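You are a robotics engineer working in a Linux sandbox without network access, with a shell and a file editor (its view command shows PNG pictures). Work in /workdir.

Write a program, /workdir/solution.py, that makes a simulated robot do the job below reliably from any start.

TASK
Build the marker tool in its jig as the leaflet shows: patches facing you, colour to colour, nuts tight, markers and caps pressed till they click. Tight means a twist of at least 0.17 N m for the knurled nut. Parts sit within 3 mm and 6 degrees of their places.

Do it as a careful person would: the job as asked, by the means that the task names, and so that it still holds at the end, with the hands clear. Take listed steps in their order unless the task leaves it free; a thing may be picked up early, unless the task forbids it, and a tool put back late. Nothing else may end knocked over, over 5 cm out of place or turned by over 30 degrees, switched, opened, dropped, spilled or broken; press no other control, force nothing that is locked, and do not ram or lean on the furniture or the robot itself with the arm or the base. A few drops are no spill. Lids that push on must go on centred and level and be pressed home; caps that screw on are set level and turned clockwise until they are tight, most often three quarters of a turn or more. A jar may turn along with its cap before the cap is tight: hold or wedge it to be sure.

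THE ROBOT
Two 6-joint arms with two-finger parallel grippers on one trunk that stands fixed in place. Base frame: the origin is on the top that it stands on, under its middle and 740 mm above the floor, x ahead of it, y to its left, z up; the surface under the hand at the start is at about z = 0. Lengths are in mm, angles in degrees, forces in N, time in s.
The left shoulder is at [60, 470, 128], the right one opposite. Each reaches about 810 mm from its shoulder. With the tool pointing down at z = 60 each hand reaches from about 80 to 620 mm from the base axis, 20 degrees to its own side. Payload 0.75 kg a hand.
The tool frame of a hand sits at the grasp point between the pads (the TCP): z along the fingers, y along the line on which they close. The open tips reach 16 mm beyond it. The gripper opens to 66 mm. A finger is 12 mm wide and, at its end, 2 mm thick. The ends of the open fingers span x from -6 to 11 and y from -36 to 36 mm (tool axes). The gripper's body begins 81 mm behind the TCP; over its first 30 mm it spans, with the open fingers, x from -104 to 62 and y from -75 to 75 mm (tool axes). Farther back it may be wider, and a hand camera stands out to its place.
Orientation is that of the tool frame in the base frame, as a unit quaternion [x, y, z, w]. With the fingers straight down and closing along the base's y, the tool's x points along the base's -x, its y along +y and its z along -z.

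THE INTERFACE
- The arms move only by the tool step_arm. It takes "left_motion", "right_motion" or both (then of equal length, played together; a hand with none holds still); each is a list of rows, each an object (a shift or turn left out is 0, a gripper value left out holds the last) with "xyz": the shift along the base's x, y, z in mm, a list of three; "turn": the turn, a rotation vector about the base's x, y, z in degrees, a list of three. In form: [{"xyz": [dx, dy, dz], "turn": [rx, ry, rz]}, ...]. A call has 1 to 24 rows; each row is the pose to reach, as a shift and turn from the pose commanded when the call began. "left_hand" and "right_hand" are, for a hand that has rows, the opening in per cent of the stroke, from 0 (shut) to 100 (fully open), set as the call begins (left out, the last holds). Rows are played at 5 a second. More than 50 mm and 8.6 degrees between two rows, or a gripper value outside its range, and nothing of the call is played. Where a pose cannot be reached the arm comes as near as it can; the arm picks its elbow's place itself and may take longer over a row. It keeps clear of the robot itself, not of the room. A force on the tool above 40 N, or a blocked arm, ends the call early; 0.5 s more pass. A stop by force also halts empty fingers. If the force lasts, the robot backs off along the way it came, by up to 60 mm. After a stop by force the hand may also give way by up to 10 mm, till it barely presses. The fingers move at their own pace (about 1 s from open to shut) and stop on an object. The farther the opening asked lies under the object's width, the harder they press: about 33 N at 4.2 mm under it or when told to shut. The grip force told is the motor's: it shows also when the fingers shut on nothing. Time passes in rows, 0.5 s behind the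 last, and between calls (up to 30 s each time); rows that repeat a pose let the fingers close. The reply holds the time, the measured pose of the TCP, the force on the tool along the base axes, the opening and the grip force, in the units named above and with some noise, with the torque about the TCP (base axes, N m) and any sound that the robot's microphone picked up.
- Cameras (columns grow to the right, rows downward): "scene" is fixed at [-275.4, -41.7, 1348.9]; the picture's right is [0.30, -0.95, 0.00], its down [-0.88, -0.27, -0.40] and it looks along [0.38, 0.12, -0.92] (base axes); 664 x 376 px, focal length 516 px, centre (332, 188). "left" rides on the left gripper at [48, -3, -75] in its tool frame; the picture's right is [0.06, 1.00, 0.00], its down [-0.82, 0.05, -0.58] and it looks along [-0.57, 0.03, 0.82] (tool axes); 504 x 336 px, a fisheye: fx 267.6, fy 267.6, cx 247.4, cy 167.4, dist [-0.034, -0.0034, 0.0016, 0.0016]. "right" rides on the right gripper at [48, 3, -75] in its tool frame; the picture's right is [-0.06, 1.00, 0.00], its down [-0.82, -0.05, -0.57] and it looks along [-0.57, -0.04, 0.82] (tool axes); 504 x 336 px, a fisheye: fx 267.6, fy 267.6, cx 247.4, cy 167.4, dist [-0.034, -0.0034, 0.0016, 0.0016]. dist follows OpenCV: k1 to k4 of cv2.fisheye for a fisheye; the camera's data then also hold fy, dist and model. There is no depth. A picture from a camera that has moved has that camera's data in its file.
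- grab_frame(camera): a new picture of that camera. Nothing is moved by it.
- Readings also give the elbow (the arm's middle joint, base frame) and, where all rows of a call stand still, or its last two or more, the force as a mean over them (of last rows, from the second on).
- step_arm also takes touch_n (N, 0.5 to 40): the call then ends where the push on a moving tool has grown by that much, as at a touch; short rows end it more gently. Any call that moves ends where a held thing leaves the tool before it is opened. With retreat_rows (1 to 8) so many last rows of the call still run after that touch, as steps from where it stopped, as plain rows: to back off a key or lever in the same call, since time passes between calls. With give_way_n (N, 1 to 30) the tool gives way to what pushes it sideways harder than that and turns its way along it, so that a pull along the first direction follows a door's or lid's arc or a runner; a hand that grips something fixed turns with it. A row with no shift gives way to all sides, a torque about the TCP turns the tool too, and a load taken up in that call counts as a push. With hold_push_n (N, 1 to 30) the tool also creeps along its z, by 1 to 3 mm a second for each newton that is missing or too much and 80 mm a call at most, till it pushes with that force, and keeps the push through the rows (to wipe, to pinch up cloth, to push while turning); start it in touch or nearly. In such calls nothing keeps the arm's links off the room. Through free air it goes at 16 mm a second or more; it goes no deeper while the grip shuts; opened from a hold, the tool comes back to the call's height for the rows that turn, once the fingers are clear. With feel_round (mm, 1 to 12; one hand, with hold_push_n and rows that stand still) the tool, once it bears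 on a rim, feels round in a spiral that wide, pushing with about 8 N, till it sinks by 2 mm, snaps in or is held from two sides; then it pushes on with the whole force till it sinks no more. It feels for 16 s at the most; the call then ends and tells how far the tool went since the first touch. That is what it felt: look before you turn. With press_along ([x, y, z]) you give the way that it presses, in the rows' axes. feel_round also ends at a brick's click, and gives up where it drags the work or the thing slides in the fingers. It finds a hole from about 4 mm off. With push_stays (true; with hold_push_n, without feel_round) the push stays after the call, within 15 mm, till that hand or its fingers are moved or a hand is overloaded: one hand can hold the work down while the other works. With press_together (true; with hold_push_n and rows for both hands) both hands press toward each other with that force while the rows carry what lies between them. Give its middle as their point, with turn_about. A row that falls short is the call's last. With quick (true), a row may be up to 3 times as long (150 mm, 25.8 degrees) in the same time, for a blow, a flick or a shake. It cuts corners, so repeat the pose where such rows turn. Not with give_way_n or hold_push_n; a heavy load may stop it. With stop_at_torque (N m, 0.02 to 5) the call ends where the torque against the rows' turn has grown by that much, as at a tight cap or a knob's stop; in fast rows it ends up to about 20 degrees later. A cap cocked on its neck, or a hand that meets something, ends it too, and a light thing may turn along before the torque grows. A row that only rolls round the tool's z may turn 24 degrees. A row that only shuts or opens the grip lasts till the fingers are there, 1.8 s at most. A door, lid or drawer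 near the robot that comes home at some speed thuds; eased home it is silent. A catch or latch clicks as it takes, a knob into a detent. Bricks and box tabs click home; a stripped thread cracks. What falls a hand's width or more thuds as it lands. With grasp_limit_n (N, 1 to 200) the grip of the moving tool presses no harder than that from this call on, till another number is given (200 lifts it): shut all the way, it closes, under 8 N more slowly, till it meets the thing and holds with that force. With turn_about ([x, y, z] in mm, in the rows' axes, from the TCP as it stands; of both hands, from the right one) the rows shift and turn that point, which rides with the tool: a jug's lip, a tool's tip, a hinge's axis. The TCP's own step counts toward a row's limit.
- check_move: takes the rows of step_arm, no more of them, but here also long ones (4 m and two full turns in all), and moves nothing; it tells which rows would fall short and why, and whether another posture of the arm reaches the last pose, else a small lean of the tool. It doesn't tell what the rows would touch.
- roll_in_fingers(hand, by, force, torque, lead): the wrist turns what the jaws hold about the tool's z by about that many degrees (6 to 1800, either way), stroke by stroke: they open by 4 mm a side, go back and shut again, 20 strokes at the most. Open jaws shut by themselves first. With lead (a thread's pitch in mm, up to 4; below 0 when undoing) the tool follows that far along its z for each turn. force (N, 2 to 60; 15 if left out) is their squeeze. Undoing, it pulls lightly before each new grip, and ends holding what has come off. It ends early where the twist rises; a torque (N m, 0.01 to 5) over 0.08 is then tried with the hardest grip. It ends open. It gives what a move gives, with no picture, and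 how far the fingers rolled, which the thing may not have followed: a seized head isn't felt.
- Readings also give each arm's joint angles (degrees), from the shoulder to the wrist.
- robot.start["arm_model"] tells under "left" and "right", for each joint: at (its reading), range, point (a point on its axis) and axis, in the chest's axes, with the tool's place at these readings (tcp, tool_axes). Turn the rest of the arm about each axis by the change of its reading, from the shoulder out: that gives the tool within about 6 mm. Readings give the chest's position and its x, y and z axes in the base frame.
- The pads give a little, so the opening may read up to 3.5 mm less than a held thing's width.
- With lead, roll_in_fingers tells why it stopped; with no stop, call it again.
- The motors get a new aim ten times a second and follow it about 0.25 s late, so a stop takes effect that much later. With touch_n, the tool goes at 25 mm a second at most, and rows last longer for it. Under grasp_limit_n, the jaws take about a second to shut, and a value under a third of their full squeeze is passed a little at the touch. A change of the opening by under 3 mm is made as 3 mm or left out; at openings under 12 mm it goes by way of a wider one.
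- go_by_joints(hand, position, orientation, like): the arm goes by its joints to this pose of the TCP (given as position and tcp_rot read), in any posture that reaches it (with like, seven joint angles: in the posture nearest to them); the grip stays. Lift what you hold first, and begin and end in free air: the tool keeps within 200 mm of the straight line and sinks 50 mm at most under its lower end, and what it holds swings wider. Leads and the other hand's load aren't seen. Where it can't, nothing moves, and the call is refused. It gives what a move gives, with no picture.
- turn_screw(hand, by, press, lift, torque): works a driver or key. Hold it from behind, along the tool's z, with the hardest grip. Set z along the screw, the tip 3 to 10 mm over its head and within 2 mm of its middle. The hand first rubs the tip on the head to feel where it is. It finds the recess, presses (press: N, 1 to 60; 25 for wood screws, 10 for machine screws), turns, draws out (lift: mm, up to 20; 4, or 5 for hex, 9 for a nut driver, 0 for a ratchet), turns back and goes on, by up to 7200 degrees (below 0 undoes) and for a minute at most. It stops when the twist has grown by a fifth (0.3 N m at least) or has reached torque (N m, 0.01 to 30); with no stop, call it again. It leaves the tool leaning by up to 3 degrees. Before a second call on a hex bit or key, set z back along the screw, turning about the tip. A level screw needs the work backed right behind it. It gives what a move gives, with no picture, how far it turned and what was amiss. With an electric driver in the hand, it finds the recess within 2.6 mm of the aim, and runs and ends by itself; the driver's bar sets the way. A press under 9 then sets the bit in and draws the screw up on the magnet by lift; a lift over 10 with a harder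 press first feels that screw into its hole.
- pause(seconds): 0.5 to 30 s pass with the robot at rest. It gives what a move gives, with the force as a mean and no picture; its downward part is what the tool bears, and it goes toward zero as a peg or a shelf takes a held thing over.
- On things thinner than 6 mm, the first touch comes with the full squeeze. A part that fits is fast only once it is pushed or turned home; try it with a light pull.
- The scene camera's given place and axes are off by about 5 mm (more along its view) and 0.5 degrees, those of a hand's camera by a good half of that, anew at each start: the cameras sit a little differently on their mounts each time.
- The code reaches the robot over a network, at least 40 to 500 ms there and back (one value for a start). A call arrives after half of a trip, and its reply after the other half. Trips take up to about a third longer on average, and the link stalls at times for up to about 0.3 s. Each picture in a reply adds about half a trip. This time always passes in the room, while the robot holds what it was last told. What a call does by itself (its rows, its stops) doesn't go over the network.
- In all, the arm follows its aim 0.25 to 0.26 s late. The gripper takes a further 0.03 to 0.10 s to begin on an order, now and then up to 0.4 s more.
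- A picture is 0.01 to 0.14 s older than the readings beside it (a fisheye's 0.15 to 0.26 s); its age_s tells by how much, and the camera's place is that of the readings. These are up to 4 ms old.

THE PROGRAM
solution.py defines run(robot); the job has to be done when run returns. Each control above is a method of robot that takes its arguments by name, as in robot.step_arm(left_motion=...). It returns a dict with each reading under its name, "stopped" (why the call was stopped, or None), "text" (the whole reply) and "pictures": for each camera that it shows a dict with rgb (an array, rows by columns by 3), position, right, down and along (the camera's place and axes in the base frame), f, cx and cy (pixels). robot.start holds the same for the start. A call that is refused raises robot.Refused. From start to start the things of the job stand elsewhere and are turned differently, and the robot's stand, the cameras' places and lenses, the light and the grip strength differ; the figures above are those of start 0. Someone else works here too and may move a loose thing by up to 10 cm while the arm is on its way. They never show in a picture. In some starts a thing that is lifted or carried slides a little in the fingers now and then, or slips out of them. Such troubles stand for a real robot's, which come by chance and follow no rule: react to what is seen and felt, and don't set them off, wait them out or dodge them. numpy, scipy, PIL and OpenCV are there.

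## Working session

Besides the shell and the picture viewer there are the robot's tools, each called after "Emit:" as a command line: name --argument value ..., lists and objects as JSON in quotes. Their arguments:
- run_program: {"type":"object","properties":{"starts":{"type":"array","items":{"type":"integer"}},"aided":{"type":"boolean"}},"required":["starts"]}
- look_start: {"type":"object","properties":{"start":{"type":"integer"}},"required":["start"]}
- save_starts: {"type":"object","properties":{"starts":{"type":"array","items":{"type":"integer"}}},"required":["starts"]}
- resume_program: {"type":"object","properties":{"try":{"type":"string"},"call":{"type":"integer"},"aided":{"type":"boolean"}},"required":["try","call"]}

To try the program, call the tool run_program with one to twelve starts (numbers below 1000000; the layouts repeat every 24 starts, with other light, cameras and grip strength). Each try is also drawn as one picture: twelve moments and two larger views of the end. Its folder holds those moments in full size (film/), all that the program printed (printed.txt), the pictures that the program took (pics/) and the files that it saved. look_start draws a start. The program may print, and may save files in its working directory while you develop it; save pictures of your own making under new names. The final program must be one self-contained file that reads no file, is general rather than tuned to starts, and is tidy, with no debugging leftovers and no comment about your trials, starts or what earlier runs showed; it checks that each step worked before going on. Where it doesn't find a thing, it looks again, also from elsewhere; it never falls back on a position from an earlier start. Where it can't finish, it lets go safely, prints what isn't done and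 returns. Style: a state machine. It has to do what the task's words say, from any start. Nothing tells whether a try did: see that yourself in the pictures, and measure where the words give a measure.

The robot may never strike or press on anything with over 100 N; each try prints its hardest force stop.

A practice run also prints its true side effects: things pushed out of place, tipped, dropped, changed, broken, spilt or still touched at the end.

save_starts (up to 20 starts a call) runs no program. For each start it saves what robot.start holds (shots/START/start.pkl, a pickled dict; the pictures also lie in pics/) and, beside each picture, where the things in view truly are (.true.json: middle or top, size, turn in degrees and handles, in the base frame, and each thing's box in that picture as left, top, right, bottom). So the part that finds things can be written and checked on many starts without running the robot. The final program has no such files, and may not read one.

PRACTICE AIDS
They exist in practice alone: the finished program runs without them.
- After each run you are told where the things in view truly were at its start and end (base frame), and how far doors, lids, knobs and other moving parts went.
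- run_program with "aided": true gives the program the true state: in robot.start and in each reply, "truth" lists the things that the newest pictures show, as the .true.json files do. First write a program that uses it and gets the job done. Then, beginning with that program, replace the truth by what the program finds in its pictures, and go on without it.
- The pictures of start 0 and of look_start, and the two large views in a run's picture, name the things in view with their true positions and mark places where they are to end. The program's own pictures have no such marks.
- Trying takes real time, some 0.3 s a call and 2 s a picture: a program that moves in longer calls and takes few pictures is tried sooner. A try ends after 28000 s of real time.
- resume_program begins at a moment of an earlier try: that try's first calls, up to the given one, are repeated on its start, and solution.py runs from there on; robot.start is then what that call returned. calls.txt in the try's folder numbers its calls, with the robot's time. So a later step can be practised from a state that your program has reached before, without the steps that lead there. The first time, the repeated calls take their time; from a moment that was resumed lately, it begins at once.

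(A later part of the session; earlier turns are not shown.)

```bash
cd /workdir && wc -l src/*.py && cat src/m_job.py
```

```text
   216 src/a_core.py
   198 src/b_arm.py
   189 src/c_view.py
   134 src/d_shapes.py
   116 src/e_fit.py
    54 src/f_parts.py
   153 src/g_room.py
   494 src/h_find.py
   217 src/i_grasp.py
   181 src/k_cell.py
   291 src/l_hands.py
   301 src/m_job.py
  2544 total


# ------------------------------------------------------------------- the job

# For each kind: its height in the housing when let go; how far above that it enters, is first looked at and is
# carried; and how often it is tried in one grip.
Fit = collections.namedtuple("Fit", "height entry look rise tries")
FITS = {"housing": Fit(0, 10, 26, 90, 6), "spring": Fit(64.5, 15.5, 31.5, 45, 1), "plunger": Fit(46.5, 33.5, 49.5, 65, 4),
        "plate": Fit(80, 18, 34, 50, 6), "nut": Fit(90, 8, 24, 40, 4), "marker": Fit(56, 40, 56, 65, math.inf),
        "cap": Fit(142, 20, 46, 60, 4)}
FASTENED = ("nut", "marker", "cap")
MOST_TROUBLES = 9
# Where a part is tried after it has caught, along the line of sight and across it.
RETRIES = ((0, 0), (0, 0), (-1, 0), (1, 0), (-0.4, 0.7), (0.4, -0.7), (-1.9, 0), (1.9, 0), (-0.7, -0.7), (0.7, 0.7))
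NEARER = {"spring": 0.5, "plunger": 0.3}  # how much nearer to the camera a bore is aimed at than it is seen


class Step:
    """A part, and where along the housing it belongs."""

    def __init__(self, part, x=0.0):
        self.part, self.x = part, x
        self.done = self.let_in = self.lost = False
        self.troubles = self.catches = self.put_off = 0
        self.blanks = []


class Job:
    """The state machine. Each state is a method that returns the next one."""

    def __init__(self, robot):
        self.cell = cell = Cell(robot)
        self.room = cell.room
        coloured = lambda kind: [Step(cell.add(kind, None, colour), x) for colour, x in zip(COLOURS, BORES)][::-1]
        self.steps = ([Step(cell.add("housing", None))] + [Step(cell.add("spring", None), x) for x in BORES]
                      + coloured("plunger") + [Step(cell.add("plate", None))]
                      + [Step(cell.add("nut", None), x) for x in STUDS] + coloured("marker") + coloured("cap"))
        self.step, self.housing = self.steps[0], self.steps[0].part
        self.hand = self.trouble = None
        self.aside = False

    def run(self):
        state = self.survey
        for _ in range(60 * len(self.steps)):
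            try:
                state = state()
            except (Trouble, self.cell.robot.Refused) as trouble:
                print(f"trouble: {trouble}")
                self.trouble, state = trouble, self.recover
            if state is None:
                break
        undone = [str(step.part) for step in self.steps if not step.done]
        print("not done: " + ", ".join(undone) if undone else "the marker tool is built")

    @property
    def part(self):
        return self.step.part

    @property
    def goal(self):
        frame = self.housing.T if self.steps[0].done else self.cell.jig.T @ pose(SEAT * EZ)
        return frame @ pose((self.step.x, 0, FITS[self.part.kind].height))

    @property
    def anchor(self):
        """The thing that takes the part. Under the plate too little of the housing shows, so a nut goes by the jig."""
        if self.part.kind in ("housing", "nut"):
            return self.cell.jig
        kind = {"marker": "plunger", "cap": "marker"}.get(self.part.kind, "housing")
        return next(s.part for s in self.steps if s.part.kind == kind and s.part.colour in (None, self.part.colour))

    def survey(self):
        parts = [step.part for step in self.steps]
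        self.cell.survey()
        self.cell.detect(parts, self.cell.views)
        print([str(s.part) for s in self.steps if s.part.T is None])  # DEV
        self.cell.fill_rack([part for part in parts if part.kind == "marker"])
        return self.choose

    def choose(self):
        self.hand = None
        _keep(self.cell.robot, self, str(self.step and self.step.part))  # DEV
        pending = [step for step in self.steps if not step.done]
        if not pending:
            return self.finish
        pending.sort(key=lambda step: (list(FITS).index(step.part.kind), step.put_off))
        unseen = [step for step in pending if step.part.T is None and step.troubles < 2]
        in_the_way = [step for step in pending[1:] if pending[0].part is self.housing and self.on_jig(step.part)]
        self.step = (unseen + in_the_way + pending)[0]
        self.aside = self.step is not pending[0]
        if _STOP(self): return None  # DEV
        return self.search if self.step.lost or self.part.T is None else self.inspect

    def is_at_goal(self, aside, above):
        """Whether the part stands within some way of its place's axis, and no more than some way above it."""
        off = self.part.T[:3, 3] - self.goal[:3, 3]
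        return not self.aside and norm(off[:2]) < aside and -10 < off[2] < above and not is_lying(self.part.T)

    def on_jig(self, part):
        return part.T is not None and np.all(np.abs(place(inverse(self.cell.jig.T), part.middle)[:2]) < (105, 50))

    def search(self):
        """Looks for the part round where it was last seen, then all over the bench for all that is missing."""
        cell, part, step = self.cell, self.part, self.step
        if part.T is not None:
            x, y, _ = point = part.middle * (1, 1, 0)
            out = azimuth(point - cell.arm_for(point).shoulder)
            views = cell.look_at(point, out + np.array([-80, -25, 25, 80]), 230, self.room.things)
            cell.detect([part], views, (x - 140, x + 140, y - 140, y + 140), step.blanks)
        if part.T is None:
            missing = [s.part for s in self.steps if not s.done and s.part.T is None]
            cell.detect(missing, cell.comb(), blanks=step.blanks)
        if part.T is None:
            step.troubles += 1
            raise Trouble(f"the {part} was not found")
        print("  found", part, part.middle)  # DEV
        step.lost = False
        return self.choose

    def inspect(self):
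        """Looks closely at a spring, which shows faintly, and at the ends of a part that lies."""
        cell, part, others = self.cell, self.part, self.room.standing(self.part)
        point = np.r_[part.middle[:2], support(others, part.middle[:2])]
        if part.kind == "spring":
            out = azimuth(point - cell.arm_for(point).shoulder)
            views = cell.look_at(part.middle, (out - 50, out + 50), skip=[part], slant=22)
        elif is_lying(part.T):
            views = [view for z, look in ((0, 0), (2 * part.shape.middle[2], 180)) for view in
                     cell.look_at(place(part.T, z * EZ), [azimuth(part.axis) + look], skip=[part], slant=22)]
        else:
            return self.plan
        if part.kind in ("spring", "nut"):
            found, sure = best_reading(views, (part.kind,), None, others, point)
            T = found.T
        else:
            T, sure = refit(part, views, others)
        print("  inspect", part, place(T, part.shape.middle), T[:3, 2], len(views), round(sure, 2))  # DEV
        if sure < 0.4:
            self.step.blanks += [part.middle] * (part.kind == "spring")
            raise Lost(f"the {part} is not where it was thought to be")
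        part.T = T
        if part.kind in ("plunger", "cap") and open_end_lead(part, views, others) < 0:
            part.T = end_for_end(part)
        return self.plan

    def plan(self):
        """Plans to bring the part to its place or, failing that, to where the left arm can get at it."""
        cell, part, rise = self.cell, self.part, FITS[self.part.kind].rise
        self.room.cramped = False
        plan = None if self.aside else plan_fit(self.room, cell.left, part, self.goal, rise)
        peers = [step for step in self.steps if step.part.kind == part.kind and not step.done]
        if plan is None and part.kind == "marker" and not self.aside and self.step.put_off < len(peers) - 1:
            self.step.put_off += 1
            return self.choose
        self.aside = plan is None
        arms = sorted(cell.arms, key=lambda arm: norm(part.middle - arm.shoulder))
        for self.room.cramped, tilt, arm in itertools.product((False, True), resting_tilts(part), arms):
            plan = plan or plan_aside(self.room, arm, cell.left, part, self.goal, rise, tilt)
        if plan is None:
            self.step.put_off += 1
            raise Trouble(f"there is no way to take the {part}")
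        print(part, plan.arm.side, "aside" * self.aside, "cost %.1f lean %.0f" % (plan.cost, angle_between(plan.grasp.hold[:3, 2], -EZ)), plan.opening, plan.release)  # DEV
        self.hand = Hand(cell, part, plan)
        return self.pick

    def pick(self):
        self.hand.pick()
        if self.part.kind in FASTENED and self.is_at_goal(3, 7):
            self.hand.resume()
            return self.screw if self.part.kind == "nut" else self.press
        self.hand.lift()
        return self.set_aside if self.aside else self.fit

    def set_aside(self):
        self.hand.set_down()
        return self.choose

    def put_back(self):
        """A part may turn in the fingers where it catches, so in time it is taken anew."""
        self.hand.put_back()
        return self.choose

    def fit(self):
        hand, kind = self.hand, self.part.kind
        _, entry, look, rise, _ = FITS[kind]
        stations = [look * EZ, (entry + 4) * EZ]
        if kind == "plate":  # it hides the housing from straight above
            stations.insert(0, look * EZ - 45 * self.housing.T[:3, 1])
        offset = np.subtract(RETRIES[self.step.catches % len(RETRIES)], (NEARER.get(kind, 0), 0))
        hand.carry(rise)
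        hand.align(stations, self.anchor, offset)
        if hand.setbacks and hand.turned > 5 and kind != "marker":
            hand.withdraw(rise)
            return self.put_back
        if _STOP(self, "aligned"): return None  # DEV
        if kind == "housing":
            hand.enter(entry, 7)
            hand.sink(-3)
        elif kind == "nut":
            hand.start_thread(-np.sign(self.step.x) * self.housing.T[:3, 0])
            return self.screw
        else:
            hand.insert(entry, 4 * (kind in FASTENED))
        return self.press if kind in FASTENED else self.let_go

    def press(self):
        if not self.hand.press():
            self.hand.release()
            raise Trouble(f"the {self.part} did not click")
        return self.let_go

    def screw(self):
        self.hand.screw()
        return self.let_go

    def let_go(self):
        self.step.let_in = True
        self.hand.release()
        return self.check

    def check(self):
        """Makes sure by sight that the part is in its place."""
        cell, part, step = self.cell, self.part, self.step
        self.hand = None
        if part.kind == "spring":
            return self.check_spring
        goal, others = self.goal, self.room.standing(part)
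        part.T = max(spins_of(part, goal), key=lambda T: np.trace(T[:3, :3].T @ part.T[:3, :3]))
        views = [] if part is self.housing else [cell.picture(cell.left)]
        for looks in ((-50, 50), (-90, 0)) if part is self.housing else ((), (-50, 50)):
            views += cell.look_at(part.middle + 10 * EZ, looks, 170, self.room.things, 22)
            for view in views:
                view.set_pose(inverse(cell.drift([view])) @ view.T)
            T, share = seated_pose(part, views, others)
            print("  check", twist_between(part.T, T), round(share, 2))  # DEV
            if part is self.housing and share > 0.3 and patches_lead(T, views, others) < 0:
                part.T = T @ flat_pose(0, 0, 0, 180)
                raise Trouble("the housing has its patches to the back")
            off = T[:3, 3] - goal[:3, 3]
            seated = norm(off[:2]) < 2.8 and -5 < off[2] < 2.8 and angle_between(T[:3, 2], goal[:3, 2]) < 4
            if share > 0.3 and seated and (step.let_in or part.kind not in FASTENED):
                part.T = flat_pose(*T[:2, 3], SEAT, yaw_of(T)) if part is self.housing else part.T
                step.done = cell.loaded = True
                return self.choose
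        step.let_in = False
        if share > 0.3:
            part.T = T
            raise Trouble(f"the {part} is not seated")
        raise Lost(f"the {part} is not in its place")

    def check_spring(self):
        """Looks for the wire in the bore. In deep shade none shows; then it must have been let go inside."""
        cell, mouth = self.cell, self.housing.T @ pose((self.step.x, 0, HOUSING_TOP))
        seen = glints_in(mouth, cell.picture(cell.left))
        for look in (-60, 10, 80):
            seen = seen or any(glints_in(mouth, view) for view in cell.look_at(mouth[:3, 3], [look], 150, self.room.things, -12))
        print("  glints", seen)  # DEV
        if not seen and not self.step.let_in:
            raise Lost("the spring is not in its bore")
        self.part.T, self.step.done = None, True
        return self.choose

    def recover(self):
        """Gets the hand clear, and goes on from what it holds."""
        step, hand, caught = self.step, self.hand, isinstance(self.trouble, Caught)
        step.catches += caught
        step.troubles += not caught or step.catches > len(RETRIES)
        if step.troubles > MOST_TROUBLES:
            return {1: self.give_up, 2: self.give_up, 3: self.finish}.get(step.troubles - MOST_TROUBLES)
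        if self.cell.jig is None:
            return self.survey
        taken = hand is not None and hand.taken is not None
        if hand is not None and not taken:
            self.room.shunned.append(hand.plan.source @ inverse(hand.plan.grasp.hold))
        if hand is not None and hand.withdraw(FITS[self.part.kind].rise):
            hand.setbacks += 1 if caught else 2
            if hand.setbacks >= FITS[self.part.kind].tries:
                return self.put_back
            return self.set_aside if self.aside else self.fit
        if taken and self.is_at_goal(30, 90):
            return self.check
        step.lost = taken or isinstance(self.trouble, Lost)
        if step.lost and self.part.T is not None:
            self.part.T = shifted(self.part.T, (10 - place(self.part.T, self.part.shape.rims)[:, 2].min()) * EZ)
        return self.choose

    def give_up(self):
        """Puts back a part that is still in the hand."""
        hand = self.hand
        if hand is not None and hand.withdraw(FITS[self.part.kind].rise):
            hand.put_back()
        return self.finish

    def finish(self):
        for arm in self.cell.arms:
            self.cell.park(arm)
        return None


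def run(robot):
    Job(robot).run()
```

```bash
cd /workdir && cat src/l_hands.py
```

```text
# ------------------------------------------------------------------ handling

STROKE = 160.0
# Twists in N m as they are read; the wrist's own friction takes about 0.06 of them.
SEATED, TIGHT, AMPLE = 0.16, 0.24, 0.28


class Lost(Trouble):
    """A part is not where it was thought to be."""


class Caught(Trouble):
    """A part has met the rim of its place."""


class Hand:
    """One arm taking one part and bringing it somewhere, by a plan."""

    def __init__(self, cell, part, plan):
        self.cell, self.room, self.part, self.plan, self.arm = cell, cell.room, part, plan, plan.arm
        self.goal, self.taken, self.lifted, self.origin = plan.target, None, None, None
        self.setbacks = 0
        self.friction = 0.0  # the upward force that is read while the hand sinks freely
        self.least_sure, self.seen = 0.25, []

    @property
    def holding(self):
        return self.arm.opening == 0 and -5 < self.arm.width - self.plan.grasp.width < 2.5

    @property
    def part_pose(self):
        return self.arm.T @ self.arm.hold

    @property
    def height(self):
        return self.part_pose[2, 3] - self.goal[2, 3]

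    @property
    def turned(self):
        """How far the part has turned in the fingers since it was lifted."""
        return angle_between(self.lifted[:3, 2], self.arm.hold[:3, 2])

    @property
    def tip(self):
        """The point of the part that enters first, in the tool's frame."""
        return place(self.arm.hold, 65 * EZ * (self.part.kind == "housing"))

    def tool_at(self, above):
        """The tool's pose with the part at a height above its goal."""
        return shifted(self.goal, above * EZ) @ inverse(self.arm.hold)

    def pick(self):
        arm, part, plan = self.arm, self.part, self.plan
        spin = inverse(part.T) @ plan.source
        tool = lambda: part.T @ spin @ inverse(plan.grasp.hold)
        self.cell.travel(arm, reachable(arm, backed(tool(), HOVER)), width=plan.opening)
        views = []
        for distance in (20, 0):
            views.append(self.cell.picture(arm))
            T, sure = refit(part, views, self.room.standing(part))
            print("  pick", part, twist_between(part.T, T), round(sure, 2))  # DEV
            if sure < 0.4:
                raise Lost(f"the {part} is not where it was")
            part.T = T
            if is_reversed(part, views, self.room.standing(part)):
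                part.T = end_for_end(part)
                raise Trouble(f"the {part} lies the other way round")
            arm.move(backed(tool(), distance), 14, rest=2)
        arm.settle(tool(), side=0.9, height=0.9, tries=4)
        arm.grip(0, 5, grasp_limit_n=200)
        hold = inverse(arm.T) @ part.T @ spin
        print("  grip", arm.width, twist_between(plan.grasp.hold, hold))  # DEV
        if not self.holding:
            raise Lost(f"the {part} is not between the fingers")
        self.taken = self.lifted = shifted(hold, -place(hold, self.plan.grasp.point)[1] * EY)
        arm.load, arm.hold, self.origin = part, self.taken, arm.T

    def lift(self):
        self.arm.move(shifted(self.arm.T, GRIPS[self.part.kind][3] * EZ), 12, rest=2)
        self.look()
        self.lifted = self.arm.hold

    def resume(self):
        """Takes a part that was gripped in its place as fitted, however it is turned about its axis."""
        R = self.part_pose[:3, :3]
        self.goal = pose(self.goal[:3, 3], turn_onto(R[:, 2], self.goal[:3, 2]) @ R)

    def look(self):
        """Takes a picture, and from it how the part sits in the fingers."""
        view = self.cell.picture(self.arm)
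        if not self.holding:
            raise Lost(f"the {self.part} has left the fingers")
        hold, sure = held_spring(view, self.taken) if self.part.kind == "spring" else self.steady_hold(view)
        print("  hold", twist_between(self.taken, hold), round(sure, 2), self.arm.width, len(self.seen))  # DEV
        if sure > self.least_sure:
            self.arm.hold = hold
            if self.part.kind == "spring":  # it shows far better against some grounds than others
                self.least_sure = max(self.least_sure, 0.8 * sure)
        return view

    def steady_hold(self, view):
        """The part's pose in the hand by the views since it last slid, and how sure that is."""
        part, hold, point = self.part, self.arm.hold, self.plan.grasp.point
        fresh, share = held_part(view, part, hold, point)
        _, unmoved = fit_edges(part.shape, view.tool @ hold, [view], [0.01] * 6, reaches=(1,))
        if not self.seen or share > unmoved + 0.3 and norm(place(fresh @ inverse(hold), self.tip) - self.tip) > 1.5:
            self.seen = []
            if share > self.least_sure and norm(twist_between(self.taken, fresh)) > 3.5:
                self.taken = fresh
        self.seen = self.seen[:1] + self.seen[1:][-1:] + [view]
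        return held_part(steady_view(self.seen), part, self.taken, point)

    def carry(self, rise):
        self.cell.travel(self.arm, reachable(self.arm, self.tool_at(rise)))

    def align(self, stations, anchor, offset):
        """Brings the part near to where it enters, measuring it against the anchor at some shifts from its goal.

        The offset is counted along the line of sight and across it. Too little of the jig shows behind a marker.
        """
        arm, planned, views = self.arm, self.plan.target, []
        self.friction = 2.0
        for station in stations:
            arm.move(shifted(self.tool_at(0), station), 14, rest=2)
            self.friction = min(max(self.friction, arm.force[2]), 6.0)
            arm.settle(shifted(self.tool_at(0), station), self.tip, 1.5 if station is stations[-1] else 2.5, 2.0, 3)
            views.append(self.look())
            drift = pose() if anchor.kind == "marker" else self.cell.drift(views)
            T = anchor_pose(anchor, drift @ anchor.T, views, self.room.standing(anchor))
            aside = about(2, azimuth(planned[:3, 3] - views[-1].eye))[:, :2] @ offset
            self.goal = shifted(planned, place(T @ inverse(anchor.T), planned[:3, 3]) - planned[:3, 3] + aside)
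            print("  anchor goal", self.goal[:3, 3] - planned[:3, 3], self.friction)  # DEV

    def enter(self, entry, depth):
        """Swings the part through its entry by the shoulder alone, which keeps it best to its line."""
        arm = self.arm
        q = arm.solve(self.tool_at(entry), arm.q)
        if q is None:
            raise Trouble(f"the place of the {self.part} is out of reach")
        poised = arm.tool(q + arm.swing(self.tip, 3))
        arm.settle(poised, self.tip, 0.45, 1.2, 9, 1.5 if self.part.kind in ROUND else 0.35)
        print("  aligned", -arm.miss(poised, self.tip), twist_between(poised, arm.T)[3:])  # DEV
        arm.follow([arm.q + arm.swing(self.tip, entry - depth - self.height)], 3, free=False)
        print("  enter", entry - depth, twist_between(self.goal, self.part_pose), self.arm.force)  # DEV

    def sink(self, above, speed=4.0):
        """Lowers the part toward a height above its goal. Returns the height that it gets to."""
        self.arm.move(self.tool_at(above), speed, free=False)
        print("  sink", above, twist_between(self.goal, self.part_pose), self.arm.force)  # DEV
        if not self.holding:
            raise Lost(f"the {self.part} has left the fingers")
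        return self.height

    def insert(self, entry, end):
        """Takes the part from just above its entry down to a height above its goal, if nothing is in its way."""
        self.enter(entry, 7)
        caught = self.height > entry - 4 or self.sink(entry - 12, 3) > entry - 9
        if caught or self.arm.force[2] > self.friction + 4.5 or self.sink(end) > end + 4:
            raise Caught(f"the {self.part} does not go in")

    def spin(self, above, first, last):
        """Turns the part clockwise about its own axis, from one angle to another, at a height above its goal."""
        turns = np.linspace(first, last, math.ceil(abs(last - first) / 7) + 1)
        path = [reachable(self.arm, twisted(self.tool_at(above), -a * np.eye(6)[5], self.goal[:3, 3])) for a in turns]
        self.arm.follow([q for q in path if q is not None], free=False)

    def start_thread(self, inward):
        """Sets a nut on its stud and gives it a first turn. A nudge or two then tell whether the stud holds it."""
        arm = self.arm
        self.enter(8, 4)
        forth, back = min(arm.q[5] + STROKE, 150), arm.q[5] - STROKE
        self.spin(4.5, 0, forth)
        before, gone = arm.T, 0.0
        for reach in (4.5, 8.0):
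            arm.move(shifted(before, reach * inward + 0.5 * EZ), 3, rest=2, free=False)
            print("  nudge", round(-arm.miss(before) @ inward, 2), self.part_pose[:3, 3] - self.goal[:3, 3], arm.force)  # DEV
            was, gone = gone, -arm.miss(before) @ inward
            if gone - was < 1.55:
                arm.move(shifted(before, max(was - 1.5, 0) * inward), 3, free=False)
                return
        self.spin(7.5, forth, back)  # so that a thread that has taken after all does not lift the housing
        raise Caught("the nut does not go onto its stud")

    def press(self):
        """Presses the part straight down, harder and harder, till it clicks. Returns whether it did."""
        arm, before = self.arm, self.cell.clicks
        self.sink(-1, 3)
        touch = arm.aim_q
        for force in (10, 16, 22, 27, 32):
            if self.cell.clicks > before or arm.force[2] > 32:
                break
            aims = arm.subdivide([touch + arm.bend(-force * EZ, self.part_pose[:3, 3])], 3)
            stopped = arm.play(aims + aims[-1:] * 2)["stopped"]
            print("  press", force, twist_between(self.goal, self.part_pose), arm.force, stopped)  # DEV
            if stopped:
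                raise Trouble(f"pressing the {self.part} was stopped: {stopped}")
        arm.play(arm.subdivide([touch], 6))
        return self.cell.clicks > before

    def roll(self, q6, step, **options):
        """Turns the last joint alone, by a step a row."""
        first = self.arm.aim_q
        angles = np.linspace(first[5], q6, math.ceil(abs(q6 - first[5]) / step) + 2)[1:]
        reply = self.arm.play([np.r_[first[:5], angle] for angle in (*angles, q6)], **options)
        if options: print("  roll", round(self.arm.q[5]), self.arm.force, self.arm.torque, (reply["stopped"] or "")[:70])  # DEV
        return reply

    def let_go_nut(self):
        """Opens the fingers round a nut on its stud. Returns how far above its seat it is seen."""
        arm, nut = self.arm, self.part
        arm.grip(34, 3)
        T, share = fit_edges(nut.shape, nut.T, [self.cell.picture(arm)], (0.7, 0.7, 2, 1, 1, 1), reaches=(6, 4, 3, 2, 1.5, 1))
        print("  nut", twist_between(self.goal, T), round(share, 2), arm.T[:3, 3] - T[:3, 3])  # DEV
        nut.T = shifted(self.goal, np.clip(T[2, 3] - self.goal[2, 3], 0, 6) * EZ)
        return nut.T[2, 3] - self.goal[2, 3]

    def regrip_nut(self, q6, along, force):
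        """Turns the wrist back round the nut, and takes it some way along the pads from the wrist's axis."""
        arm, middle = self.arm, self.part.T[:3, 3] + self.plan.grasp.hold[2, 3] * EZ
        arm.settle(pose(middle, arm.T[:3, :3]), side=3, height=3, tries=3)
        self.roll(q6, 22)
        arm.settle(pose(middle, arm.T[:3, :3]) @ pose(-along * EX), side=1, height=1.2, tries=3)
        arm.grip(0, 3, grasp_limit_n=force)
        if not self.holding:
            raise Lost("the nut is not on its stud")

    def screw(self):
        """Spins a nut down its stud, near its seat in short slow strokes, and tightens it."""
        self.arm.load, borne = None, 0.0
        for _ in range(20):
            if borne < SEATED:
                stroke, pace, along = (STROKE, 20, 0) if self.let_go_nut() > 2.8 else (84, 8, 0.8)
                self.regrip_nut(stroke, along, 15)
            if borne > SEATED or self.roll(-stroke, pace, stop_at_torque=0.15)["stopped"]:
                borne = self.tighten()
            if borne > TIGHT:
                return
        raise Trouble("the nut does not get tight")

    def tighten(self):
        """Turns the nut slowly with a firm grip, past a rib of its knurl at most. Returns the twist that it bore."""
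        arm, twists, borne = self.arm, [0.0, 0.0], 0.0
        self.let_go_nut()
        self.regrip_nut(60, PAD_MIDDLE, 200)
        for _ in range(17):
            if self.roll(arm.aim_q[5] - 3, 3)["stopped"] or arm.width < self.plan.grasp.width - 2.9:
                break
            twists.append(arm.torque[2])
            borne = max(borne, np.mean(twists[-3:]))
            if borne > AMPLE or borne > TIGHT and twists[-1] < SEATED:
                break
        print("  tighten", np.array(twists[2:]), round(borne, 2), arm.width)  # DEV
        self.roll(arm.q[5], 3)
        return borne

    def set_down(self):
        self.carry(50)
        self.arm.move(self.tool_at(12), 14, rest=2)
        self.look()
        self.arm.settle(self.tool_at(5), side=2, height=1.5, tries=2)
        self.sink(-0.3, 3)
        self.release()

    def put_back(self):
        """Sets the part down with the hand turned as it took it, and no lower."""
        T, rims = self.origin @ self.arm.hold, self.part.shape.rims
        sunk = place(self.plan.source, rims)[:, 2].min() - place(T, rims)[:, 2].min()
        self.goal, self.plan.release = shifted(T, max(sunk, 0) * EZ), self.plan.opening
        self.set_down()

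    def release(self):
        arm = self.arm
        arm.grip(None, 2)
        arm.load = None
        arm.grip(self.plan.release, 4, grasp_limit_n=200)
        arm.move(backed(arm.T, HOVER), 12, rest=2)

    def withdraw(self, rise):
        """Takes the hand out of a tight place, with the part if it still holds it. Returns whether it does."""
        arm = self.arm
        arm.grip(None, 2)
        if not self.holding:
            arm.load = None
        if arm.load is None and arm.opening == 0 and arm.width > 2:
            arm.grip(arm.width + 10, 4, grasp_limit_n=200)
        T = backed(arm.T, HOVER) if arm.load is None else shifted(arm.T, np.clip(rise - self.height, 0, 70) * EZ)
        if self.room.clearance(arm, arm.q, arm.width) < 15 and arm.line(T) is not None:
            arm.move(T, 10, rest=2)
        return arm.load is not None
```

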